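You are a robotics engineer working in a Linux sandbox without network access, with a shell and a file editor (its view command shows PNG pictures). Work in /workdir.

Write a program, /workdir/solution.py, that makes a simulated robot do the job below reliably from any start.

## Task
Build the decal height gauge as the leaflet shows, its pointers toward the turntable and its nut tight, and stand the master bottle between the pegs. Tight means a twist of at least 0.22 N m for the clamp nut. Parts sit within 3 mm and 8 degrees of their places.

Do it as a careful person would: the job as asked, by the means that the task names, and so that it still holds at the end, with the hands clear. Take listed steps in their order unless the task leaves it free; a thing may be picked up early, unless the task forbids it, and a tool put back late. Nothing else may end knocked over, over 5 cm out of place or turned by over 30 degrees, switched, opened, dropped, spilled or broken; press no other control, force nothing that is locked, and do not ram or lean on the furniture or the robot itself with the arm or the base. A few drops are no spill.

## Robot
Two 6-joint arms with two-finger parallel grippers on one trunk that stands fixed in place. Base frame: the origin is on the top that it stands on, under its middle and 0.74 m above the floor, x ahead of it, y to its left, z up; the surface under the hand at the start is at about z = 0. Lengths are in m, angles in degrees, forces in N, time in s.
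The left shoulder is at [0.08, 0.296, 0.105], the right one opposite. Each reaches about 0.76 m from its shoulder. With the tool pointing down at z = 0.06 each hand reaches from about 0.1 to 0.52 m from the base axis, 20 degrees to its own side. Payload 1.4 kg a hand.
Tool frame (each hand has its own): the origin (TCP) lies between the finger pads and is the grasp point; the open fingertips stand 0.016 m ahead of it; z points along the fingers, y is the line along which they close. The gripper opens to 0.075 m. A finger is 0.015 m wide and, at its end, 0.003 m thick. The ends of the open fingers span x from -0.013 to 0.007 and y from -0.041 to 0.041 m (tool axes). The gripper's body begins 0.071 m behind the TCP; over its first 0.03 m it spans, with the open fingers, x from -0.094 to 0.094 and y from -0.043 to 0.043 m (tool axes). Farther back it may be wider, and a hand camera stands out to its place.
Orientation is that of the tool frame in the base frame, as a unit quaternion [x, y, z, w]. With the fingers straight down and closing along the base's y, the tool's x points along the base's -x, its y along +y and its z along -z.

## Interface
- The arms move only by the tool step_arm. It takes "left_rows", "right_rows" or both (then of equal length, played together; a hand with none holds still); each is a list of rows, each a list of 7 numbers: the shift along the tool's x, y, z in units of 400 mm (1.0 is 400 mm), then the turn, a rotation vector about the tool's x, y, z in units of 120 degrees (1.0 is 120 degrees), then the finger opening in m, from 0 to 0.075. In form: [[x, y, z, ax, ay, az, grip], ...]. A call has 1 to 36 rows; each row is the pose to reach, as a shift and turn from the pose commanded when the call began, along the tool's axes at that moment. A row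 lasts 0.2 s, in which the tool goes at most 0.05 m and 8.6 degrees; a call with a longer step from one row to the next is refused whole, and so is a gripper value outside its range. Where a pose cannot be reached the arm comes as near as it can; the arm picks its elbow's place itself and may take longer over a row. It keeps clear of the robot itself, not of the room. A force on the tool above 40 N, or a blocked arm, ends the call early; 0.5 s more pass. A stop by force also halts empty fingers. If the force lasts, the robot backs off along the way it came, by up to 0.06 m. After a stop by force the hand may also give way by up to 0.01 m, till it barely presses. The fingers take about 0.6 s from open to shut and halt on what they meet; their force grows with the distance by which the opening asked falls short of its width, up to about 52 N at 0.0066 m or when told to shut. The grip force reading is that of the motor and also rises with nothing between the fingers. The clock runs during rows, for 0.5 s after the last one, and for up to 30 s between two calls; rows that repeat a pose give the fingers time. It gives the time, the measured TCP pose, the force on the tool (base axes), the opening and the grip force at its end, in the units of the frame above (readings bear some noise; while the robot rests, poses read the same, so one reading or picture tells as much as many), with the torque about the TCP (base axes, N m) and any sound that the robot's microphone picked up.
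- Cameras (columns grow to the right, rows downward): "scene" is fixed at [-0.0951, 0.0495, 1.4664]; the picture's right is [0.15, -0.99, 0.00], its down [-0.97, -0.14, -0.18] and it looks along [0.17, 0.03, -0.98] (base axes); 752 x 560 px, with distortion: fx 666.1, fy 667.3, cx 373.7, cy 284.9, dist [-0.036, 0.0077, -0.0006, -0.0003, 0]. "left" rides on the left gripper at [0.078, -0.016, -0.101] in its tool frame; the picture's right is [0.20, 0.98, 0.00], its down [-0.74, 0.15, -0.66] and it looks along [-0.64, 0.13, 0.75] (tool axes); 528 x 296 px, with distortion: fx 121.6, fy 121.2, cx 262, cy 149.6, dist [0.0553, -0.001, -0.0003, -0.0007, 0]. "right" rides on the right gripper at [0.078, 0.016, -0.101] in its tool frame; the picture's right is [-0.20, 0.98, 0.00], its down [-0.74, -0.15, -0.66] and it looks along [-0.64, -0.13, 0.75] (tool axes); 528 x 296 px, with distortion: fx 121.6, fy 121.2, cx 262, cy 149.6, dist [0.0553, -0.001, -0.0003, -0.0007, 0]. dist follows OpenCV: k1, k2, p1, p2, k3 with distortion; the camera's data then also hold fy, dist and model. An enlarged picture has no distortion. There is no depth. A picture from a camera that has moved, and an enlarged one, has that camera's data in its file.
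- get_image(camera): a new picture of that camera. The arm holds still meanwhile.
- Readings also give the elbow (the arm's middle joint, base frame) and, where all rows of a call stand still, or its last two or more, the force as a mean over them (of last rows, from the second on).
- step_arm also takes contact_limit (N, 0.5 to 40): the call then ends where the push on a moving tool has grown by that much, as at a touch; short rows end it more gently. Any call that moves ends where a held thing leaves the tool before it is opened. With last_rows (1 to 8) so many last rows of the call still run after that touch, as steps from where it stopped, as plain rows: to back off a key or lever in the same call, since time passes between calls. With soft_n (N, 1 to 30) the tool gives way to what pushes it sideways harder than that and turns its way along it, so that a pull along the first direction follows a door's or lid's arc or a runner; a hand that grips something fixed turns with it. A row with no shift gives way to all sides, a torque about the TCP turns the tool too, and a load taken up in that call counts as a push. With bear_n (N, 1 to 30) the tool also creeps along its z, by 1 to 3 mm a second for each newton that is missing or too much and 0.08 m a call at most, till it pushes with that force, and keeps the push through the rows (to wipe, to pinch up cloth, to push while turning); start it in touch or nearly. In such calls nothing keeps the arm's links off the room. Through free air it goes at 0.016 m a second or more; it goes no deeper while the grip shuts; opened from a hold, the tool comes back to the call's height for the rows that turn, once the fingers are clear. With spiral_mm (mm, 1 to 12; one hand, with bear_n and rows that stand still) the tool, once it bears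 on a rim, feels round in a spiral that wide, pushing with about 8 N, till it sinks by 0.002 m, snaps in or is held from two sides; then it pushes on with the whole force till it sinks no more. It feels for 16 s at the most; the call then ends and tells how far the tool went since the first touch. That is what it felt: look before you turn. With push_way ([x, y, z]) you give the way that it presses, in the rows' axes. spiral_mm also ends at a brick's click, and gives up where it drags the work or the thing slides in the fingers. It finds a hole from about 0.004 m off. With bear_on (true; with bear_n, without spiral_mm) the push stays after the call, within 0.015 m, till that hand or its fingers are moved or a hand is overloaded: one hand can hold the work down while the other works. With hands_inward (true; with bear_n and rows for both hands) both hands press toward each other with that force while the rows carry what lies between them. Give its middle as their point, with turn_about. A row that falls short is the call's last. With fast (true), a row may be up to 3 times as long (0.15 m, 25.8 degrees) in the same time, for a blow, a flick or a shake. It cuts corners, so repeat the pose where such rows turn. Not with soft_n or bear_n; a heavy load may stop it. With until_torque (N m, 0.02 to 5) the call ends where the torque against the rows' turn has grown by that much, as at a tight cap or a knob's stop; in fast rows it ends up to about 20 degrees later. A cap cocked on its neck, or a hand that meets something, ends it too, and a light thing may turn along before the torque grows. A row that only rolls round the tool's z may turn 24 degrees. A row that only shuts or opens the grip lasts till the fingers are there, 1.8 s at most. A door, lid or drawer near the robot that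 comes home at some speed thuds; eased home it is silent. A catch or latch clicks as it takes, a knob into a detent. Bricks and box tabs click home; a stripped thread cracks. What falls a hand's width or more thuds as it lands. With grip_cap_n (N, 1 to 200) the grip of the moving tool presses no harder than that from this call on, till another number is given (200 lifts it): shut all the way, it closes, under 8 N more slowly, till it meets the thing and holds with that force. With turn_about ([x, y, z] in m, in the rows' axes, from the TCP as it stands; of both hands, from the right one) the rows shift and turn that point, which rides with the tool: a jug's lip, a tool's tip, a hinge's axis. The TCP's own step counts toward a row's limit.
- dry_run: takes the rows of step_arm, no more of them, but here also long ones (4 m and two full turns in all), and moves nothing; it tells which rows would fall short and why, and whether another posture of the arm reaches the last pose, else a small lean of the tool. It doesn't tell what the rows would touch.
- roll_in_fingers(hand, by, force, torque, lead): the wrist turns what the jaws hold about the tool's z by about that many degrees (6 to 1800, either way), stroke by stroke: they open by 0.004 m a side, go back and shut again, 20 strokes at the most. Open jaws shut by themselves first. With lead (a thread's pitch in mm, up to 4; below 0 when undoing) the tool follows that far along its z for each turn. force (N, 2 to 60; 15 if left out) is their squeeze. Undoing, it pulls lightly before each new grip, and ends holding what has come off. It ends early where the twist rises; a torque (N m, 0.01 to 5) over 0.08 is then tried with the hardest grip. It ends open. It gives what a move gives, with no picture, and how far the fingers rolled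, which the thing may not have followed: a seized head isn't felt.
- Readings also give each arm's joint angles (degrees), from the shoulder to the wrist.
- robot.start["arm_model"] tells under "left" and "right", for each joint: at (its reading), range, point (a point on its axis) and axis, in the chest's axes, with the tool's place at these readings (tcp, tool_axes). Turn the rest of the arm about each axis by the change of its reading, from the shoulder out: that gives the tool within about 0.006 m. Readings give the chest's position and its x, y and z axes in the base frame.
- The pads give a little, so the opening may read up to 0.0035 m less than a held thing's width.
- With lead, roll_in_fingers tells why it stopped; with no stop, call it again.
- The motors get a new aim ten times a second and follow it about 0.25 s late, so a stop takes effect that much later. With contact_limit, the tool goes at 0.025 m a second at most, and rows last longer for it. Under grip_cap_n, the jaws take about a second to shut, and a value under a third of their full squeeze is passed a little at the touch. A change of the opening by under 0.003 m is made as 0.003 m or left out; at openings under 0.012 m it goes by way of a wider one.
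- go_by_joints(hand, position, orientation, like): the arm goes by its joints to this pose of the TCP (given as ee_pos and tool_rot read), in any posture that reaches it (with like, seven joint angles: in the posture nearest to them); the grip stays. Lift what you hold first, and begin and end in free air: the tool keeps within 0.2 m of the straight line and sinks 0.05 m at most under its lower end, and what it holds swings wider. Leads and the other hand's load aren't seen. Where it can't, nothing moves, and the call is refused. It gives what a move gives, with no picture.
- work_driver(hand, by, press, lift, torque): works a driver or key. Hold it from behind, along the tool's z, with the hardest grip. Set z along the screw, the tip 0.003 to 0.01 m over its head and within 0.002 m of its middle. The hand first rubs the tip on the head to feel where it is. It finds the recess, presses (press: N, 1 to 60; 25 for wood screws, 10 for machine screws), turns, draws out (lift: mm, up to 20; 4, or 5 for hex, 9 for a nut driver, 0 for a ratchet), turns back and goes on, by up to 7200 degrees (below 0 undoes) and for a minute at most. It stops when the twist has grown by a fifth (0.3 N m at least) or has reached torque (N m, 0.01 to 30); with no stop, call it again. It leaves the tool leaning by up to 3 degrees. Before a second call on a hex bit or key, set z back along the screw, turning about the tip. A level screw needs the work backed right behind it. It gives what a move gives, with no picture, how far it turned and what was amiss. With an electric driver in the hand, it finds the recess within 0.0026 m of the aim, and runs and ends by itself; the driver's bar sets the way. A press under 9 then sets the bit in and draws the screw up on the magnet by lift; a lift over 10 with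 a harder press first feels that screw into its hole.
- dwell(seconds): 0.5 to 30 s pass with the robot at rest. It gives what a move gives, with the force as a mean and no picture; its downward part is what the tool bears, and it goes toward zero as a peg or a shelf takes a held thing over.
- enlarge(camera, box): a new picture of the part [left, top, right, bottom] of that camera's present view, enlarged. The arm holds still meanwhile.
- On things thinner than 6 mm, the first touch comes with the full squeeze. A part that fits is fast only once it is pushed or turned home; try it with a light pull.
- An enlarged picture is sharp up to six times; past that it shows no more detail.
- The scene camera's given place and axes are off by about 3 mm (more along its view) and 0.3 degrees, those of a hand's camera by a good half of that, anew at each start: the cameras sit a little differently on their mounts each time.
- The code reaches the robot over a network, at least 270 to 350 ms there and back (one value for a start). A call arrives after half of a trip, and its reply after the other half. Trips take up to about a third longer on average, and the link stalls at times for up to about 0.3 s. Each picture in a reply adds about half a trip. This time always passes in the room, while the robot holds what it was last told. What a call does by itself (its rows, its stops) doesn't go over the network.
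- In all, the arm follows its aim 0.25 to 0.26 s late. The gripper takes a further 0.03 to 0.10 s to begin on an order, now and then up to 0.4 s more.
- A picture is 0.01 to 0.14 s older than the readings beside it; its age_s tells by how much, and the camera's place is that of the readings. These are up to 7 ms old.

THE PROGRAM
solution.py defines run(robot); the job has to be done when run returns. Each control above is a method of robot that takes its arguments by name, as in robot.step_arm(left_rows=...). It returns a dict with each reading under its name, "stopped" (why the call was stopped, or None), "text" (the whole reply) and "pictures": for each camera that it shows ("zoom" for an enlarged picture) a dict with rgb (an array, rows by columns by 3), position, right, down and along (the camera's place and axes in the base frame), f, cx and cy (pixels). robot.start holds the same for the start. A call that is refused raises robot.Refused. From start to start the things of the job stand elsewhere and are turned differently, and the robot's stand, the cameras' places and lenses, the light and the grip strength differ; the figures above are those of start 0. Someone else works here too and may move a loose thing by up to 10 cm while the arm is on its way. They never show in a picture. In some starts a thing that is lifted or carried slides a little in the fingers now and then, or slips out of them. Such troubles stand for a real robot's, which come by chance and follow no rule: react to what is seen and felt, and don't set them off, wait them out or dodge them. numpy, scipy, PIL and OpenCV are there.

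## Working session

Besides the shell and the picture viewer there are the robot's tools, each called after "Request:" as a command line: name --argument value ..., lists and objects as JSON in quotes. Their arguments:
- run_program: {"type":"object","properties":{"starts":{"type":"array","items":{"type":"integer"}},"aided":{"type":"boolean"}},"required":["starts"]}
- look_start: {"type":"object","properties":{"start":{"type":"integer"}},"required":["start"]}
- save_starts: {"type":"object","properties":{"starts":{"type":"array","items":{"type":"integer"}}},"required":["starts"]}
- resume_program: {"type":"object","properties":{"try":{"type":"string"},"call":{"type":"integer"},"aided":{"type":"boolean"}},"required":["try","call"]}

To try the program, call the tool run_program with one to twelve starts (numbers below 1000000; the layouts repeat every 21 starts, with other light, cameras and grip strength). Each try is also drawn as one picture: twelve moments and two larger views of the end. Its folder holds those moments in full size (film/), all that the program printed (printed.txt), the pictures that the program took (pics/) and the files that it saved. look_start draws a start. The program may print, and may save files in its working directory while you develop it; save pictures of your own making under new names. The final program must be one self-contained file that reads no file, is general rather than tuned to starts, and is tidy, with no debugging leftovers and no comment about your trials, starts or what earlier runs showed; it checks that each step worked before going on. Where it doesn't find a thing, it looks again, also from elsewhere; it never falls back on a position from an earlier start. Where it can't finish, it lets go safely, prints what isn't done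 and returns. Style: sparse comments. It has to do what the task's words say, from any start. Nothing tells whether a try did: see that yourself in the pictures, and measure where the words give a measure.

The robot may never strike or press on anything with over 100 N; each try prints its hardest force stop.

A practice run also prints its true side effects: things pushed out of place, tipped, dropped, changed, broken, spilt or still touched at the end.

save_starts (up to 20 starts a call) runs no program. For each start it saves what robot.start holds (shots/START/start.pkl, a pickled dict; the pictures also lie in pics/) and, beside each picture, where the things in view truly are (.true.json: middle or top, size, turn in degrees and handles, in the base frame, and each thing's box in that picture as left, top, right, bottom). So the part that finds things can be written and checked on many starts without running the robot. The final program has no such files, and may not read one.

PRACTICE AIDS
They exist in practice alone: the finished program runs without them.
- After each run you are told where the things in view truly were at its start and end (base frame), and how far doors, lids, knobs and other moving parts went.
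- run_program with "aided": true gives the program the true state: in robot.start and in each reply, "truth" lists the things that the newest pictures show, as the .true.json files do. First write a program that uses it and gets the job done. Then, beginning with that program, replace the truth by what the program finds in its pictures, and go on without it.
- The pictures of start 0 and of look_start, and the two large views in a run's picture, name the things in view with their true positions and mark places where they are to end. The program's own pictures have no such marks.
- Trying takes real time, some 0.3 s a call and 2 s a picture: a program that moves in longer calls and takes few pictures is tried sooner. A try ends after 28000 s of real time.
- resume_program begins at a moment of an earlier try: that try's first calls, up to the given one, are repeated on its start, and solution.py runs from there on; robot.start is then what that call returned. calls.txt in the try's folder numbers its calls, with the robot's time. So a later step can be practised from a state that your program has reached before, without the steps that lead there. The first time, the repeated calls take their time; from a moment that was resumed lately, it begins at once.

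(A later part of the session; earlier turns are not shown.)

```bash
cd /workdir; for r in runs/052_*; do echo "## $r"; grep -E "BOTTLE|\*\*|!!" $r/log.txt | cut -c1-230 | head -14; done
```

```text
## runs/052_start2057
 371  814.9   !! step_arm stopped in row 10 (left hand): the held thing left the tool; the commanded pose is now the measured one []
 371  814.9 **  the bottle did not come up
 437  922.1   BOTTLE True off [ 0.4 -1.1 -0. ] mid [ 0.6 -1.1] tilt [0.1 0. ] TRUE [ 0. -1.] ([0.4, 0.194, 0.141], 0) [0.4, 0.195, 0.03]
 487 1005.6   BOTTLE False off [ 1.9  2.8 -0.6] mid [2.  2.7] tilt [ 0.1 -0. ] TRUE [3. 3.] ([0.402, 0.198, 0.141], 0) [0.399, 0.195, 0.03]
 487 1005.6 **  the bottle is not on its seat
 566 1190.7   BOTTLE False off [ 2.2  4.2 -0.2] mid [2.7 4. ] tilt [ 0.2 -0.1] TRUE [3. 4.] ([0.403, 0.199, 0.141], 0) [0.4, 0.195, 0.03]
 566 1190.7 **  the bottle is not on its seat
 646 1379.8   BOTTLE False off [3.7 3.9 1.3] mid [3.1 3. ] tilt [-0.3 -0.5] TRUE [4. 4.] ([0.404, 0.199, 0.141], 0) [0.4, 0.195, 0.03]
 646 1379.8 **  the bottle is not on its seat
 659 1420.6   !! step_arm stopped in row 27 (right hand): the arm was blocked; the commanded pose is now the measured one []
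 659 1420.6 **  the bottle did not come up
 660 1426.6   !! step_arm stopped in row 23 (right hand): the arm was blocked; the commanded pose is now the measured one []
 661 1431.3   !! step_arm stopped in row 13 (right hand): the arm was blocked; the commanded pose is now the measured one []
 662 1434.8   !! step_arm stopped in row 11 (right hand): the arm was blocked; the commanded pose is now the measured one []
## runs/052_start2060
 328  652.4   BOTTLE True off [-0.8  0.2  0. ] mid [-0.5  0.5] tilt [0.1 0.1] TRUE [-1.  0.] ([0.399, 0.194, 0.141], 0) [0.4, 0.194, 0.03]
 372  728.0   BOTTLE True off [ 1.2 -0.8 -0. ] mid [ 1.2 -0.8] tilt [0. 0.] TRUE [ 2. -1.] ([0.4, 0.194, 0.141], 0) [0.398, 0.195, 0.03]
 415  800.5   BOTTLE True off [ 0.7 -0.2 -0. ] mid [ 0.3 -0.2] tilt [-0.2 -0. ] TRUE [1. 0.] ([0.399, 0.195, 0.141], 0) [0.398, 0.195, 0.03]
 415  800.5 **  DONE
## runs/052_start2062
 125  215.5   !! step_arm stopped in row 6 (left hand): the held thing left the tool; the commanded pose is now the measured one []
 125  215.5 **  the left arm was stopped on its way
 314  591.7   BOTTLE True off [-0.5  0.4  0. ] mid [-0.5  0.3] tilt [ 0.  -0.1] TRUE [ 0. -1.] ([0.399, 0.193, 0.141], 0) [0.399, 0.194, 0.03]
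 400  753.0   BOTTLE True off [-1.7 -0.2 -0. ] mid [-1.9  0. ] tilt [-0.1  0.1] TRUE [-1. -1.] ([0.398, 0.194, 0.141], 0) [0.399, 0.195, 0.03]
 475  879.6   BOTTLE True off [-1.7  0.9  0. ] mid [-1.6  1. ] tilt [0.  0.1] TRUE [-2.  0.] ([0.397, 0.195, 0.141], 0) [0.399, 0.195, 0.03]
 475  879.6 **  DONE
## runs/052_start2063
 291  595.5   BOTTLE True off [-0.8  1.6  0. ] mid [-0.7  1.5] tilt [ 0.  -0.1] TRUE [0. 1.] ([0.329, -0.003, 0.141], 0) [0.329, -0.004, 0.03]
 347  694.3   BOTTLE True off [1.3 0.  0. ] mid [1.  0.4] tilt [-0.2  0.2] TRUE None None [0.329, -0.005, 0.03]
 409  802.0   BOTTLE True off [-0.7 -1.1  0. ] mid [-0.5 -0.7] tilt [0.1 0.2] TRUE None None [0.33, -0.005, 0.03]
 409  802.0 **  DONE
## runs/052_start2067
 294  603.3   BOTTLE False off [ 2.9  1.  -0. ] mid [3.7 1.2] tilt [0.4 0.1] TRUE [5. 1.] ([0.301, 0.272, 0.141], 0) [0.296, 0.271, 0.03]
 294  603.3 **  the bottle is not on its seat
 332  672.6   BOTTLE True off [-0.   0.7 -0. ] mid [0.3 1. ] tilt [0.1 0.1] TRUE [1. 1.] ([0.296, 0.272, 0.141], 0) [0.295, 0.271, 0.03]
 382  758.1   BOTTLE True off [-0.3  0.5  0. ] mid [0.2 0.6] tilt [0.2 0. ] TRUE [0. 1.] ([0.295, 0.272, 0.141], 0) [0.295, 0.271, 0.03]
 425  829.3   BOTTLE True off [ 0.1  0.4 -0. ] mid [0.1 0.6] tilt [0.  0.1] TRUE [0. 1.] ([0.295, 0.272, 0.141], 0) [0.295, 0.271, 0.03]
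 425  829.3 **  DONE
## runs/052_start2068
 279  545.0 **  the peg 4 is held askew
 393  801.4   BOTTLE True off [ 0.1 -0.  -0. ] mid [ 0.4 -0.1] tilt [ 0.2 -0. ] TRUE [ 0. -1.] ([0.4, 0.194, 0.141], 0) [0.4, 0.195, 0.03]
 436  869.9   BOTTLE True off [ 0.3 -0.  -0. ] mid [ 0.4 -0.1] tilt [ 0.1 -0. ] TRUE [ 1. -1.] ([0.399, 0.194, 0.141], 0) [0.398, 0.195, 0.03]
 509  983.5   BOTTLE True off [-0.5 -0.2  0. ] mid [ 0.1 -0.5] tilt [ 0.3 -0.2] TRUE [ 0. -1.] ([0.398, 0.194, 0.141], 0) [0.398, 0.195, 0.03]
 509  983.5 **  DONE
## runs/052_start2069
 288  592.2   BOTTLE True off [-0.4 -0.   0. ] mid [ 0. -0.] tilt [0.2 0. ] TRUE None None [0.296, -0.13, 0.03]
 351  701.0   BOTTLE True off [-0.1 -0.3  0. ] mid [0.2 0.1] tilt [0.2 0.2] TRUE None None [0.294, -0.131, 0.03]
 413  812.3   BOTTLE True off [-0.4 -1.3  0. ] mid [-0.1 -1.2] tilt [0.2 0.1] TRUE None None [0.295, -0.13, 0.03]
 413  812.3 **  DONE
## runs/052_start2070
 299  601.7   BOTTLE True off [-0.2  0.4  0. ] mid [-0.4 -0.1] tilt [-0.1 -0.3] TRUE [1. 0.] ([0.296, -0.129, 0.141], 0) [0.295, -0.129, 0.03]
 354  695.9   BOTTLE True off [-0.5 -1.   0. ] mid [ 0.1 -0.2] tilt [0.3 0.4] TRUE None None [0.294, -0.13, 0.03]
 397  770.8   BOTTLE True off [ 0.5 -0.5 -0. ] mid [ 0.4 -0.6] tilt [-0.1 -0.1] TRUE [2. 0.] ([0.296, -0.131, 0.141], 0) [0.294, -0.131, 0.03]
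 397  770.8 **  DONE
## runs/052_start2072
 270  542.0   BOTTLE True off [-1.3  0.4  0. ] mid [-0.9  0.3] tilt [ 0.2 -0.1] TRUE [1. 0.] ([0.296, 0.269, 0.141], 0) [0.295, 0.269, 0.03]
 313  617.7   BOTTLE False off [0.  2.5 0.2] mid [-0.1  2.5] tilt [-0.1  0. ] TRUE [2. 2.] ([0.296, 0.272, 0.141], 0) [0.294, 0.27, 0.03]
 313  617.7 **  the bottle is not on its seat
 356  693.0   BOTTLE True off [ 0.  -0.2  0. ] mid [-0.1  0.1] tilt [-0.1  0.1] TRUE [0. 0.] ([0.294, 0.271, 0.141], 0) [0.294, 0.271, 0.03]
 399  768.1   BOTTLE True off [ 0.4  0.6 -0. ] mid [0.5 0.3] tilt [ 0.  -0.2] TRUE [1. 0.] ([0.295, 0.271, 0.141], 0) [0.294, 0.271, 0.03]
 399  768.1 **  DONE
```

```bash
cd /workdir; sed -n '/== bottle/,$p' runs/052_start2057/log.txt | cut -c1-230 | head -150
```

```text
 358  780.2 == bottle
 359  780.2     see scene z2.3 plate 0.70/0.1  0.1s
 360  780.2     see scene z2.1 plate 0.38/0.1  0.1s
 360  780.2   planned in 0.2s
 361  788.6   travel right [  0.8 -24.3   4.   26.3  -2.1   3.6] 0.0s
 361  788.6  pick bottle left grip 0 tilt 51 slant 0 cost 3.1 short 0 
 362  792.2   travel left [ 42.   24.  -28.6  42.4   3.6  -2.2] 0.0s
 363  792.2     see left z1.6 bottle 0.87/0.5 fing [0.91, 0.82] 0.2s
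 364  792.2     see left z2.7 bottle 0.81/0.4 fing [0.96, 0.98] 0.2s
 365  797.7    glide err [ 1.  -1.4 -1.9] 0.4 pay 0.0 droop [-0.1  0.2  0.1  0.1  0.   0. ] F [-2.1, -3.4, -3.0]
 366  802.5    glide err [ 0.3 -0.9 -0.4] 0.1 pay 0.0 droop [-0.1  0.2  0.1  0.1  0.  -0. ] F [0.2, -0.3, -0.1]
 367  802.5     see left z3.2  fing [0.9, 0.85] 0.0s
 368  806.6    glide err [ 0.5 -1.1 -1.5] 0.3 pay 0.0 droop [-0.1  0.2  0.1  0.1  0.  -0. ] F [-0.9, -1.4, -2.0]
 369  810.6    glide err [ 0.1 -0.4  0.3] 0.1 pay 0.0 droop [-0.1  0.2  0.1  0.1 -0.  -0. ] F [0.9, 0.1, -1.1]
 370  812.0   held gap 33.8 off [0.1 0.  0.4] [ 0. -0. -0.]
 371  814.9   !! step_arm stopped in row 10 (left hand): the held thing left the tool; the commanded pose is now the measured one []
 371  814.9    glide err [ 6.3  3.3 25.8] 5.6 pay 3.9 droop [-0.1  0.2  0.1  0.1 -0.  -0. ] F [1.5, 2.4, 1.2]
 371  814.9 **  the bottle did not come up
 374  818.3     see scene z1.9 plate 0.76/0.4  0.1s
 375  818.3     see scene z2.3 plate 0.80/0.4  0.1s
 377  824.4   travel left [ 73.2  11.8 -37.9  28.1 -11.8  -8. ] 0.0s
 379  828.8   travel right [  0.6 -17.9 -18.6  37.7  26.4 -26.9] 0.0s
 388  828.8     see scene z2.6 plate 0.77/1.0  0.2s
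 388  828.8     found bottle [441.5 657.6   0. ] up 1.0 score 0.70
 388  828.8   planned in 0.2s
 389  838.1   travel right [ -6.9 -17.1  -6.   66.6  -1.4   3.4] 0.0s
 389  838.1  pick bottle left grip 0 tilt 42 slant 0 cost 3.7 short 0 
 390  841.5   travel left [ 42.2  32.4 -46.7  60.6   3.4  -3.2] 0.0s
 391  841.5     see left z1.7 bottle 0.88/0.6 fing [0.9, 0.82] 0.2s
 392  841.5     see left z2.7 bottle 0.73/0.5 fing [0.96, 0.98] 0.2s
 393  848.0    glide err [-0.8  0.1 -3.9] 0.5 pay 0.0 droop [-0.   0.2  0.3  0.  -0.  -0.1] F [-3.1, -1.3, -2.7]
 394  848.0     see left z3.2  fing [0.86, 0.82] 0.0s
 395  852.0    glide err [-0.1  0.9 -3.3] 0.3 pay 0.0 droop [-0.   0.2  0.3  0.  -0.  -0.1] F [2.1, 1.8, 1.4]
 396  856.0    glide err [-0.   1.6  3. ] 0.4 pay 0.0 droop [ 0.   0.2  0.   0.1 -0.  -0.1] F [0.0, 0.9, 0.0]
 397  863.3    glide err [-0.2 -0.1 -0.9] 0.1 pay 0.0 droop [-0.   0.2  0.1  0.1 -0.  -0.1] F [-1.0, 0.3, -0.4]
 398  864.7   held gap 33.8 off [-0.6 -0.  -0.6] [-0. -0.  0.]
 399  870.4    glide err [-0.5 -0.5 -2.9] 0.5 pay 3.9 droop [ 0.   0.2  0.3  0.  -0.  -0.1] F [1.6, 1.3, -4.6]
 400  876.1   travel left [-14.9  -2.4 -10.8  61.    1.5  -2.5] 0.1s
 401  879.6   travel right [ 22.5 -23.7  19.4  51.   27.8  10. ] 0.0s
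 402  879.6     see left z1.3 bottle 0.81/0.8  0.2s
 403  879.6     see left z1.3 bottle 0.80/0.7  0.2s
 404  885.7    glide err [-1.5  1.5  0.4] 0.6 pay 4.6 droop [ 0.1  0.2  0.1  0.1 -0.1 -0.1] F [0.7, 0.4, -3.5]
 405  885.7     see right z2.4 plate 0.78/0.7; bottle 0.96/0.9  0.4s
 406  885.7     see scene z3.8 plate 0.81/0.5  0.1s
 407  885.7     see right z4.7 plate 0.77/0.4; bottle 0.73/0.7  0.1s
 407  885.7   VB [True, None, True] off [-3.4  1.6 20.3] mid [-2.1  1.3] tilt [ 0.7 -0.2] -> off [-1.9  1.3 20.1] mid [-1.1  1.1] tilt [ 0.5 -0.1]
 408  885.7     see left z1.3 bottle 0.78/0.7  0.3s
 409  885.7     see left z1.6 bottle 0.78/0.7  0.2s
 410  893.5    glide err [ 0.6 -0.4  0.6] 0.1 pay 4.6 droop [ 0.   0.2 -0.   0.1 -0.  -0.1] F [1.3, 0.2, -5.1]
 411  893.5     see right z2.4 plate 0.82/0.7; bottle 0.95/0.9  0.3s
 412  893.5     see scene z3.8 plate 0.80/0.5  0.1s
 413  893.5     see right z4.8 plate 0.78/0.4; bottle 0.84/0.6  0.1s
 413  893.5   VB [True, None, True] off [ 0.9 -0.1 20.6] mid [ 1.  -0.5] tilt [ 0.1 -0.2] -> off [-0.6 -2.8 23.7] mid [ 0.6 -1.8] tilt [0.7 0.5]
 414  893.5     see left z1.3 bottle 0.77/0.7  0.2s
 415  893.5     see left z1.5 bottle 0.78/0.7  0.2s
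 416  900.6   sink to 10.0: from [-0.9 -0.3 20.5] [-0.4  0.7  0. ] got [ 0.5 -0.6 10.8] [ 0.1 -0.1 -0.3] True F [-1.0, 0.9, -5.6]
 417  904.0   sink to -1.0: from [ 0.5 -0.6 10.8] [ 0.1 -0.1 -0.3] got [0.1 1.1 0.9] [ 0.2 -0.1  0.1] True F [-0.7, 0.2, -4.7]
 418  904.0     see left z1.3 plate 0.88/0.0; bottle 0.79/0.7  0.3s
 419  904.0     see right z2.4 plate 0.79/0.7; bottle 0.92/0.9  0.4s
 420  904.0     see scene z3.8 plate 0.80/0.5  0.1s
 421  904.0     see right z4.8 plate 0.78/0.4; bottle 0.73/0.7  0.1s
 421  904.0   VB [True, None, True] off [1.4 0.5 1.3] mid [1.1 0.4] tilt [-0.2 -0.1] -> off [2.6 0.1 1.2] mid [1.6 0.2] tilt [-0.5  0.1]
 422  911.1    glide err [ 0.8 -0.2  1.6] 0.4 pay 4.2 droop [ 0.   0.2 -0.   0.1 -0.  -0. ] F [-1.8, -1.0, -6.6]
 423  914.5   sink to -1.0: from [1.4 1.6 6.7] [ 0.3 -0.2 -0.2] got [ 0.  -0.5  0.6] [ 0.1 -0.1 -0.2] True F [-1.3, 0.2, -4.6]
 424  914.5     see left z1.3 plate 0.84/0.0; bottle 0.80/0.7  0.3s
 425  914.5     see right z2.4 plate 0.79/0.7; bottle 0.92/0.8  0.3s
 426  914.5     see scene z3.8 plate 0.80/0.5  0.1s
 427  914.5     see right z4.8 plate 0.75/0.4; bottle 0.73/0.7  0.1s
 427  914.5   VB [True, None, True] off [-0.8 -0.3  0.3] mid [-0.7 -0.4] tilt [ 0. -0.] -> off [-0.5 -0.3  0.6] mid [-0.6 -0.3] tilt [-0.1  0. ]
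 429  918.9     see left z1.4 bottle 0.81/0.6 fing [0.79, 0.82] 0.3s
 431  922.1     see right z2.4 plate 0.81/0.7; bottle 0.92/1.0  0.4s
 432  922.1     see scene z3.8 plate 0.79/0.5  0.1s
 433  922.1     see right z4.8 plate 0.76/0.4; bottle 0.76/0.7  0.1s
 433  922.1   VB [True, None, True] off [ 0.3 -0.8  0. ] mid [ 0.5 -0.9] tilt [ 0.1 -0. ] -> off [ 0.4 -1.1 -0. ] mid [ 0.6 -1.1] tilt [ 0.1 -0. ]
 434  922.1     see left z1.7 bottle 0.77/0.7 fing [0.87, 0.86] 0.3s
 437  922.1   BOTTLE True off [ 0.4 -1.1 -0. ] mid [ 0.6 -1.1] tilt [0.1 0. ] TRUE [ 0. -1.] ([0.4, 0.194, 0.141], 0) [0.4, 0.195, 0.03]
 437  922.1 == bottle
 438  922.1     see scene z2.3 plate 0.67/0.1  0.0s
 439  922.1     see scene z2.4 plate 0.84/0.5  0.1s
 439  922.1   planned in 0.2s
 440  931.6   travel right [ -5.4  -8.5 -25.7  67.   -1.3   3.6] 0.0s
 440  931.6  pick bottle left grip 0 tilt 35 slant 0 cost 1.6 short 0 
 441  934.5   travel left [-18.4   2.8 -19.2  71.3   3.3  -4.6] 0.0s
 442  934.5     see left z1.7 bottle 0.81/0.7 e=[-1.4 -0.  -0.2]t0 fing [0.83, 0.81] 0.3s
 443  934.5     see left z2.8 bottle 0.72/0.6 e=[-1.4 -0.  -0.2]t0 fing [0.89, 0.96] 0.2s
 444  941.0    glide err [-0.3 -1.3 -0.7] 0.3 pay 0.0 droop [ 0.   0.3  0.   0.1 -0.1 -0. ] F [-0.9, -1.0, 0.3]
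 445  941.0     see left z3.2  fing [0.84, 0.83] 0.0s
 446  945.0    glide err [-1.7 -1.3 -0.1] 0.4 pay 0.0 droop [ 0.   0.3  0.   0.1 -0.1 -0. ] F [1.4, -3.0, 1.5]
 447  949.0    glide err [-0.8 -0.1  0.2] 0.2 pay 0.0 droop [ 0.   0.2  0.1  0.1 -0.1  0. ] F [-1.5, 0.1, -2.1]
 448  950.4   held gap 33.7 off [-0.5 -0.   0.6] [0.  0.1 0. ]
 449  955.9    glide err [-0.8 -0.2 -0.7] 0.2 pay 4.0 droop [-0.   0.2  0.1  0.1 -0.1  0. ] F [-1.2, 1.4, -6.4]
 450  957.7   travel left [-14.9   4.  -20.6  70.8   1.5  -2.3] 0.0s
 451  961.7   travel right [26.9 -7.6 30.1 44.4 13.4 10.4] 0.0s
 452  961.7     see left z1.3 plate 0.88/0.0; bottle 0.84/0.8 e=[-3.4  0.6  0.5]t0  0.3s
 453  961.7     see left z1.7 plate 0.91/0.0; bottle 0.82/0.8 e=[-3.5  0.6  0.5]t0  0.3s
 454  967.9    glide err [-1.3  1.1 -2.4] 0.6 pay 4.4 droop [ 0.   0.1  0.2  0.  -0.1  0. ] F [-2.1, 0.9, -8.2]
 455  967.9     see right z1.5 plate 0.81/0.9; bottle 0.95/0.9 e=[-2.6  0.1  0.3]t0  0.5s
 456  967.9     see scene z3.8 plate 0.80/0.5  0.1s
 457  967.9     see right z3.2 plate 0.76/0.6; peg 2 0.30/0.7; peg 4 0.29/0.7; bottle 0.91/0.6  0.2s
 457  967.9   VB [True, None, True] off [-3.1  1.9 17.6] mid [-2.   1.5] tilt [ 0.6 -0.2] -> off [-2.2  1.6 18. ] mid [-1.5  1.3] tilt [ 0.4 -0.2]
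 458  967.9     see left z1.3 plate 0.92/0.0; bottle 0.80/0.8 e=[-3.2  0.1  0.6]t0  0.4s
 459  967.9     see left z2.0 plate 0.93/0.0; cross 0.72/0.0 e=[-0.   0.1 -0.2]y-0.0t0; bottle 0.77/0.8 e=[-3.3  0.1 -0.5]t0  0.3s
 460  976.0    glide err [0.3 0.4 0.3] 0.1 pay 4.5 droop [ 0.   0.2  0.1  0.1 -0.1  0.1] F [-1.0, 0.7, -4.9]
 461  976.0     see right z1.5 plate 0.83/0.9; bottle 0.95/0.9  0.5s
 462  976.0     see scene z3.8 plate 0.77/0.5  0.1s
 463  976.0     see right z3.2 plate 0.77/0.6; peg 2 0.28/0.7; peg 4 0.28/0.6; bottle 0.92/0.5  0.1s
 463  976.0   VB [True, None, True] off [ 0.3  0.8 20.3] mid [0.4 0.6] tilt [ 0.1 -0.1] -> off [ 0.6  0.6 20.5] mid [0.6 0.5] tilt [-0.  -0.1]
 464  976.0     see left z1.3 plate 0.93/0.0; bottle 0.81/0.8 e=[-1.6 -0.1  0.1]t0  0.3s
 465  976.0     see left z2.0 plate 0.92/0.0; cross 0.57/0.0 e=[-0.1  0.1 -0.2]y-0.1t0; bottle 0.81/0.8 e=[-1.8 -0.2  0. ]t0  0.3s
 466  983.5   sink to 10.0: from [ 0.7 -0.3 20.2] [ 0.  -0.1  0. ] got [ 0.5  0.  10.3] [-0.1 -0.1  0.1] True F [-1.5, 0.9, -7.1]
 467  986.9   sink to -1.0: from [ 0.5  0.  10.3] [-0.1 -0.1  0.1] got [ 0.2 -0.5  0.6] [-0.1 -0.   0.1] True F [0.0, -0.5, -3.8]
 468  986.9     see left z1.3 plate 0.93/0.0; bottle 0.81/0.8 e=[-2.9  0.6  0.2]t0  0.4s
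 469  986.9     see right z1.5 plate 0.79/0.9; bottle 0.94/0.9 e=[-2.7  0.6  0.2]t1  0.5s
 470  986.9     see scene z3.8 plate 0.79/0.5  0.1s
 471  986.9     see right z3.2 plate 0.77/0.6; bottle 0.88/0.6 e=[-3.2 -2.4  3.1]t1  0.1s
 471  986.9   VB [True, None, True] off [0.1 0.5 0.3] mid [0.3 0.3] tilt [ 0.1 -0.1] -> off [ 0.2 -2.6  3.1] mid [ 0.7 -1.3] tilt [0.3 0.7]
 472  994.2    glide err [0.2 0.  0.2] 0.1 pay 4.3 droop [ 0.   0.2  0.1  0.1 -0.1  0.1] F [0.1, 0.2, -5.7]
 473  997.6   sink to -1.0: from [-0.4 -0.4  5.2] [-0.1  0.1 -0. ] got [ 0.1 -0.8  3.5] [-0.7  0.3  0.3] True F [0.6, -0.3, -4.6]
 474  997.6     see left z1.3 plate 0.91/0.0; bottle 0.77/0.8 e=[-2.   2.1  1.2]t1  0.4s
 475  997.6     see right z1.5 plate 0.80/0.9; bottle 0.95/0.9 e=[-0.6  1.8  1.3]t1  0.6s
 476  997.6     see scene z3.8 plate 0.78/0.5  0.0s
 477  997.6     see right z3.2 plate 0.75/0.6; bottle 0.88/0.6 e=[-1.1 -2.   4.6]t1  0.1s
 477  997.6   VB [True, None, True] off [-0.7  3.9  0.3] mid [-0.8  2.2] tilt [-0.1 -0.9] -> off [ 0.6 -0.4  3.6] mid [-0.4  0.3] tilt [-0.5  0.4]
 479 1002.2     see left z1.9 plate 0.82/0.0; bottle 0.77/0.8 e=[-3.7  0.6 -0. ]t0 fing [0.78, 0.98] 0.4s
 481 1005.6     see right z1.5 plate 0.84/0.9; bottle 0.95/1.0 e=[-2.8  0.5 -0.1]t0  0.5s
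 482 1005.6     see scene z3.8 plate 0.80/0.5  0.1s
 483 1005.6     see right z3.2 plate 0.75/0.6; bottle 0.86/0.6 e=[-2.7 -0.3  2.4]t0  0.1s
 483 1005.6   VB [True, None, True] off [1.  3.2 0. ] mid [1.3 3.1] tilt [ 0.2 -0. ] -> off [2.1 2.3 2.5] mid [3.  2.3] tilt [0.5 0. ]
 484 1005.6     see left z2.1 plate 0.85/0.0; bottle 0.74/0.8 e=[-2.9  0.3 -0.6]t0 fing [0.92, 0.98] 0.4s
 487 1005.6   BOTTLE False off [ 1.9  2.8 -0.6] mid [2.  2.7] tilt [ 0.1 -0. ] TRUE [3. 3.] ([0.402, 0.198, 0.141], 0) [0.399, 0.195, 0.03]
 487 1005.6 **  the bottle is not on its seat
 488 1005.6     see scene z2.3 plate 0.66/0.1  0.0s
 489 1005.6     see scene z2.4 plate 0.79/0.5  0.1s
 489 1005.6   planned in 0.2s
 490 1016.2   travel right [-17.7 -23.7 -23.3  62.2  -1.4   3.5] 0.0s
 490 1016.2  pick bottle left grip 0 tilt 35 slant 0 cost 3.0 short 0 
 491 1019.5   travel left [-11.5   5.8 -23.3  76.9 -16.9  26.7] 0.0s
 492 1019.5     see left z1.7 plate 0.78/0.0; bottle 0.83/0.7 e=[-2.6  0.4 -0.7]t0 fing [0.86, 0.8] 0.4s
 493 1019.5     see left z2.9 bottle 0.68/0.6 e=[-2.4  0.3 -0.4]t0 fing [0.93, 0.95] 0.2s
 494 1026.2    glide err [ 0.1  0.5 -0.7] 0.1 pay 0.0 droop [ 0.   0.1  0.2  0.  -0.1  0.1] F [-1.0, -0.9, -1.3]
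 495 1026.2     see left z3.2  fing [0.79, 0.83] 0.0s
 496 1030.2    glide err [-0.2 -0.6  0.1] 0.1 pay 0.0 droop [ 0.   0.1  0.2  0.  -0.1  0.1] F [-0.6, 1.5, -1.7]
 497 1031.7   held gap 33.5 off [ 0.6 -0.  -0.1] [-0.  0.  0.]
 498 1036.9    glide err [ 0.   0.5 -0.2] 0.3 pay 4.3 droop [ 0.   0.2  0.1  0.1 -0.1  0.1] F [0.2, -1.3, -4.3]
 499 1038.8   travel left [ -8.9   8.2 -26.6  77.7 -18.3  29.3] 0.0s
 500 1043.4   travel right [ 40.9   6.4   3.2  21.6   9.3 -16.1] 0.0s
 501 1043.4     see left z1.4 plate 0.91/0.1; bottle 0.86/0.8 e=[-3.3  2.7  1. ]t1  0.4s
 502 1043.4     see left z1.9 plate 0.91/0.1; cross 0.71/0.0 e=[-1.8  0.5 -0. ]y-1.8t0; bottle 0.84/0.8 e=[-3.6  2.9  1.1]t1  0.4s
 503 1049.9    glide err [-0.6  1.1 -0.5] 0.4 pay 4.3 droop [ 0.   0.1  0.2  0.  -0.1  0. ] F [1.6, 0.1, -3.2]
 504 1049.9     see right z1.4 plate 0.95/0.2; bottle 0.93/0.9  0.4s
```

```bash
cd /workdir; sed -n '/== bottle/,$p' runs/052_start2057/log.txt | cut -c1-200 | sed -n '150,400p' | grep -v "see scene" | grep -E "VB|sink|glide|pick|travel|BOTTLE|!!|\*\*|held" | head -110
```

```text
 506 1049.9   VB [True, None, True] off [-0.9  1.2 19.5] mid [-0.5  1.1] tilt [ 0.2 -0.1] -> off [ 0.2 -2.2 22.5] mid [ 0.6 -0.7] tilt [0.2 0.8]
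 509 1058.2    glide err [ 0.7  0.8 -0.8] 0.3 pay 4.6 droop [ 0.1  0.2  0.1  0.  -0.   0. ] F [-0.4, -0.8, -4.5]
 512 1058.2   VB [True, None, True] off [ 0.1  1.6 19.2] mid [0.5 1.1] tilt [ 0.2 -0.2] -> off [ 1.5 -3.6 22.6] mid [ 1.1 -1.2] tilt [-0.2  1.3]
 515 1065.9   sink to 10.0: from [ 1.1 -0.4 19.3] [ 0.1 -0.1  0.4] got [ 1.6 -0.4 10.9] [ 0.  -0.3  0.3] True F [-0.7, 0.2, -4.4]
 516 1069.3   sink to -1.0: from [ 1.6 -0.4 10.9] [ 0.  -0.3  0.3] got [ 0.8 -0.6  0.5] [-0.1 -0.1  0.1] True F [-0.4, -0.7, -5.5]
 520 1069.3   VB [True, None, True] off [0.1 0.8 0.3] mid [0.4 0.4] tilt [ 0.1 -0.2] -> off [ 1.8 -5.5  4.5] mid [ 1.  -2.4] tilt [-0.4  1.8]
 521 1076.8    glide err [0.8 0.1 2.2] 0.4 pay 4.3 droop [ 0.1  0.2 -0.   0.1 -0.1  0.1] F [0.1, 1.1, -5.4]
 526 1098.5   sink to -1.0: from [-1.  -1.5  7.2] [-0.2  0.3  0. ] got [-1.8 -2.2  4.8] [-0.9  0.3  0.1] True F [-0.9, 0.2, -4.7]
 530 1098.5   VB [True, None, True] off [0.1 5.4 0.4] mid [0.4 1.8] tilt [ 0.1 -2. ] -> off [ 1.7 -1.7  4.8] mid [ 0.3 -1.3] tilt [-0.8  0.2]
 531 1105.8    glide err [-0.5 -0.7  0.3] 0.1 pay 4.2 droop [ 0.1  0.2  0.   0.1 -0.  -0. ] F [-1.2, -0.9, -6.3]
 536 1127.4   sink to -1.0: from [-0.6  0.4  5.2] [-0.1 -0.   0.1] got [-2.5 -1.   5.1] [-0.6  0.6  0.1] True F [-1.3, 0.0, -3.3]
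 540 1127.4   VB [True, None, True] off [-0.9  5.4  0.2] mid [-0.1  2. ] tilt [ 0.5 -1.8] -> off [ 0.9 -1.3  4.4] mid [-0.2 -0.5] tilt [-0.6  0.4]
 541 1134.9    glide err [-0.1  0.3 -0.2] 0.1 pay 4.1 droop [ 0.1  0.2  0.   0.1 -0.1  0. ] F [-0.7, 0.4, -5.9]
 546 1156.5   sink to -1.0: from [0.2 0.1 4.8] [-0.   0.  -0.1] got [-1.9 -1.   4.4] [-0.5  0.4  0.3] True F [-1.9, 0.4, -4.7]
 550 1156.5   VB [True, None, True] off [-0.8  5.4  0.2] mid [0.1 1.9] tilt [ 0.5 -2. ] -> off [ 0.9 -1.9  4.7] mid [ 0.1 -1. ] tilt [-0.4  0.5]
 551 1163.9    glide err [ 0.8 -0.9  0.3] 0.2 pay 4.0 droop [ 0.1  0.3 -0.1  0.1 -0.1 -0. ] F [1.9, 0.1, -4.2]
 556 1185.7   sink to -1.0: from [-1.4 -0.5  5.3] [0.1 0.2 0.1] got [-2.  -1.6  5.2] [-0.7  0.4  0.1] True F [0.8, -1.0, -2.1]
 562 1190.7   VB [True, None, True] off [ 1.4  4.6 -0. ] mid [1.7 4.5] tilt [ 0.2 -0. ] -> off [ 2.3  4.  -0.2] mid [2.7 3.8] tilt [ 0.2 -0.1]
 566 1190.7   BOTTLE False off [ 2.2  4.2 -0.2] mid [2.7 4. ] tilt [ 0.2 -0.1] TRUE [3. 4.] ([0.403, 0.199, 0.141], 0) [0.4, 0.195, 0.03]
 566 1190.7 **  the bottle is not on its seat
 569 1201.5   travel right [ -4.6 -15.4  -9.5  75.7  -1.7   3.6] 0.0s
 569 1201.5  pick bottle left grip 0 tilt 42 slant 0 cost 3.9 short 0 
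 570 1206.2   travel left [-25.1   0.9 -15.   69.9  25.4 -33.4] 0.1s
 573 1212.6    glide err [-0.6  0.9  0.2] 0.2 pay 0.0 droop [ 0.1  0.3 -0.1  0.1 -0.1 -0. ] F [0.6, 0.8, -0.9]
 575 1216.6    glide err [-1.3 -0.9 -0.9] 0.4 pay 0.0 droop [ 0.1  0.3 -0.1  0.1 -0.1 -0. ] F [0.8, -0.7, -0.5]
 576 1220.7    glide err [0.1 0.4 0.2] 0.1 pay 0.0 droop [ 0.1  0.3 -0.1  0.2 -0.1 -0. ] F [0.5, -0.3, 1.1]
 577 1222.1   held gap 33.8 off [0.2 0.  0. ] [-0.  -0.1 -0. ]
 578 1227.5    glide err [-1.3  0.  -1.6] 0.5 pay 4.3 droop [ 0.1  0.3 -0.1  0.1 -0.2 -0. ] F [-0.9, 0.2, -6.3]
 579 1229.4   travel left [-22.6   1.6 -16.2  68.5  24.6 -30.9] 0.0s
 580 1233.6   travel right [ 26.4   1.1  -8.   76.9  23.9 -35.1] 0.0s
 583 1239.7    glide err [-0.3 -0.3 -0.3] 0.3 pay 4.4 droop [ 0.2  0.3 -0.1  0.1 -0.3  0. ] F [-0.9, 1.8, -7.0]
 586 1239.7   VB [True, True, True] off [-0.8 -0.9 19.7] mid [-0.2 -0.8] tilt [0.3 0.1] -> off [ 1.2  1.6 19.7] mid [1.4 1.2] tilt [ 0.1 -0.2]
 589 1247.5    glide err [-0.5 -0.3  0.5] 0.2 pay 4.3 droop [ 0.1  0.2 -0.   0.1 -0.2  0. ] F [-1.1, 0.2, -6.3]
 592 1247.5   VB [True, True, True] off [-0.1 -0.1 20.5] mid [-0.  -0.3] tilt [ 0.1 -0.1] -> off [-0.1 -4.1 29.4] mid [ 1.3 -1.5] tilt [0.8 1.4]
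 595 1254.7   sink to 10.0: from [-1.   0.8 20.9] [ 0.4  0.3 -0.2] got [-0.5  2.1  9.6] [ 0.3  0.  -0. ] True F [0.7, 0.1, -4.6]
 596 1258.2   sink to -1.0: from [-0.5  2.1  9.6] [ 0.3  0.  -0. ] got [-0.7  1.2  0.9] [-0.1  0.2 -0. ] True F [0.2, 0.7, -3.9]
 600 1258.2   VB [True, True, True] off [-2.2 -0.8  0.2] mid [-1.9 -0.6] tilt [0.2 0.1] -> off [-1.9 -7.   5. ] mid [-1.9 -3.6] tilt [0.  1.9]
 601 1265.3    glide err [-0.2 -0.1  0.5] 0.4 pay 4.1 droop [ 0.2  0.2  0.   0.  -0.3 -0. ] F [-1.6, 1.3, -6.7]
 606 1286.9   sink to -1.0: from [-1.4 -0.4  5.5] [-0.2  0.4  0.1] got [-3.7 -1.8  5.2] [-0.7  0.4 -0.5] True F [0.6, -0.8, -2.5]
 610 1286.9   VB [True, True, True] off [2.1 2.9 0.9] mid [1.  0.1] tilt [-0.6 -1.5] -> off [ 1.9 -2.3  5.1] mid [ 0.4 -2.3] tilt [-0.8  0. ]
 611 1294.0    glide err [-0.4 -1.9  0.5] 0.3 pay 4.1 droop [ 0.1  0.2 -0.   0.1 -0.4 -0. ] F [-2.3, 0.4, -6.8]
 616 1315.6   sink to -1.0: from [-2.6  0.4  5.5] [-0.   0.2 -0.2] got [-1.7 -2.3  5.1] [-0.9  0.6  0.4] True F [-1.1, 0.2, -2.8]
 620 1315.6   VB [True, True, True] off [0.6 1.5 0.5] mid [0.8 0.9] tilt [ 0.1 -0.3] -> off [ 0.4 -2.4  5.3] mid [-0.5 -1.1] tilt [-0.5  0.7]
 621 1324.6    glide err [ 0.1 -1.5  0.8] 0.3 pay 4.0 droop [ 0.1  0.2 -0.   0.  -0.4 -0.1] F [-1.3, -0.2, -5.6]
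 626 1346.2   sink to -1.0: from [-2.4 -0.6  5.8] [-0.2  0.3 -0.1] got [-2.8 -1.7  5.7] [-0.9  0.6 -0. ] True F [-0.5, -0.4, -2.6]
 630 1346.2   VB [True, True, True] off [1.2 2.8 0.9] mid [0.3 1. ] tilt [-0.5 -1. ] -> off [ 1.3 -1.7  5.1] mid [-0.1 -1.2] tilt [-0.8  0.3]
 631 1353.4    glide err [-0.6 -1.8  0.3] 0.4 pay 3.9 droop [ 0.   0.2 -0.   0.  -0.5 -0.1] F [-0.6, 0.9, -5.9]
 636 1375.0   sink to -1.0: from [-2.6  0.4  5.3] [-0.1  0.2 -0.3] got [-1.8 -1.8  4.9] [-0.8  0.4  0. ] True F [-1.1, 1.3, -4.5]
 642 1379.8   VB [True, True, True] off [2.2 3.2 0. ] mid [2.5 3.3] tilt [0.1 0. ] -> off [3.5 3.2 2.3] mid [ 1.7 -1.6] tilt [-1.  -2.7]
 646 1379.8   BOTTLE False off [3.7 3.9 1.3] mid [3.1 3. ] tilt [-0.3 -0.5] TRUE [4. 4.] ([0.404, 0.199, 0.141], 0) [0.4, 0.195, 0.03]
 646 1379.8 **  the bottle is not on its seat
 649 1389.4   travel left [ -0.7  -5.3 -36.5  46.6   1.8  -1.1] 0.0s
 649 1389.4  pick bottle right grip 0 tilt 78 slant 0 cost 4.8 short 0 
 650 1394.0   travel right [55.  20.7 -9.8 -3.1  5.   2.7] 0.2s
 653 1399.5    glide err [ 1.  -0.6  0.2] 0.2 pay 0.0 droop [ 0.   0.1  0.2 -0.  -0.1 -0. ] F [-0.1, -0.8, -0.1]
 654 1404.4    glide err [ 1.2 -1.1 -0.9] 0.2 pay 0.0 droop [-0.   0.1  0.3 -0.  -0.1 -0.1] F [-1.5, 0.2, -0.7]
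 656 1408.4    glide err [ 0.7 -1.1 -1.2] 0.4 pay 0.0 droop [-0.   0.1  0.3 -0.  -0.1 -0.1] F [-0.8, -1.4, -1.5]
 657 1412.5    glide err [-0.1  0.1 -0.8] 0.2 pay 0.0 droop [ 0.   0.1  0.3 -0.  -0.1 -0.1] F [-0.5, 1.1, -0.1]
 658 1413.9   held gap 33.8 off [-0.7  0.  -0.2] [ 0.  -0.1  0. ]
 659 1420.6   !! step_arm stopped in row 27 (right hand): the arm was blocked; the commanded pose is now the measured one []
 659 1420.6    glide err [ -2.4  -5.6 -23.1] 5.0 pay 3.9 droop [ 0.   0.1  0.3 -0.  -0.1 -0.1] F [-0.1, 0.5, -2.5]
 659 1420.6 **  the bottle did not come up
 660 1426.6   !! step_arm stopped in row 23 (right hand): the arm was blocked; the commanded pose is now the measured one []
 661 1431.3   !! step_arm stopped in row 13 (right hand): the arm was blocked; the commanded pose is now the measured one []
 662 1434.8   !! step_arm stopped in row 11 (right hand): the arm was blocked; the commanded pose is now the measured one []
 662 1434.8 **  the right arm was stopped on its way
 663 1439.6   !! step_arm stopped in row 13 (right hand): the arm was blocked; the commanded pose is now the measured one []
 664 1443.1   !! step_arm stopped in row 11 (right hand): the arm was blocked; the commanded pose is now the measured one []
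 664 1443.1 **  the right arm was stopped on its way
 665 1447.8   !! step_arm stopped in row 13 (right hand): the arm was blocked; the commanded pose is now the measured one []
 666 1450.8 **  the right arm was stopped on its way
 667 1454.6   !! step_arm stopped in row 9 (right hand): the arm was blocked; the commanded pose is now the measured one []
 668 1457.7 **  the right arm was stopped on its way
 669 1461.7   !! step_arm stopped in row 10 (right hand): the arm was blocked; the commanded pose is now the measured one []
 670 1465.2   !! step_arm stopped in row 11 (right hand): the arm was blocked; the commanded pose is now the measured one []
 670 1465.2 **  the right arm was stopped on its way
 671 1469.5   !! step_arm stopped in row 11 (right hand): the arm was blocked; the commanded pose is now the measured one []
 672 1473.0   !! step_arm stopped in row 11 (right hand): the arm was blocked; the commanded pose is now the measured one []
 672 1473.0 **  the right arm was stopped on its way
 673 1477.2   !! step_arm stopped in row 11 (right hand): the arm was blocked; the commanded pose is now the measured one []
 674 1480.8   !! step_arm stopped in row 11 (right hand): the arm was blocked; the commanded pose is now the measured one []
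 674 1480.8 **  the right arm was stopped on its way
 675 1485.0   !! step_arm stopped in row 11 (right hand): the arm was blocked; the commanded pose is now the measured one []
 676 1488.5   !! step_arm stopped in row 11 (right hand): the arm was blocked; the commanded pose is now the measured one []
 676 1488.5 **  the right arm was stopped on its way
 677 1492.7   !! step_arm stopped in row 11 (right hand): the arm was blocked; the commanded pose is now the measured one []
 678 1496.3   !! step_arm stopped in row 11 (right hand): the arm was blocked; the commanded pose is now the measured one []
 678 1496.3 **  the right arm was stopped on its way
 679 1500.5   !! step_arm stopped in row 11 (right hand): the arm was blocked; the commanded pose is now the measured one []
 680 1503.5 **  the right arm was stopped on its way
 681 1507.5   !! step_arm stopped in row 10 (right hand): the arm was blocked; the commanded pose is now the measured one []
 682 1510.6 **  the right arm was stopped on its way
 683 1514.6   !! step_arm stopped in row 10 (right hand): the arm was blocked; the commanded pose is now the measured one []
 684 1518.1   !! step_arm stopped in row 11 (right hand): the arm was blocked; the commanded pose is now the measured one []
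 684 1518.1 **  the right arm was stopped on its way
 684 1518.1 **  Defeat('the bottle could not be fitted')
 685 1522.3   !! step_arm stopped in row 11 (right hand): the arm was blocked; the commanded pose is now the measured one []
 686 1525.5 **  the right arm was stopped on its way
```

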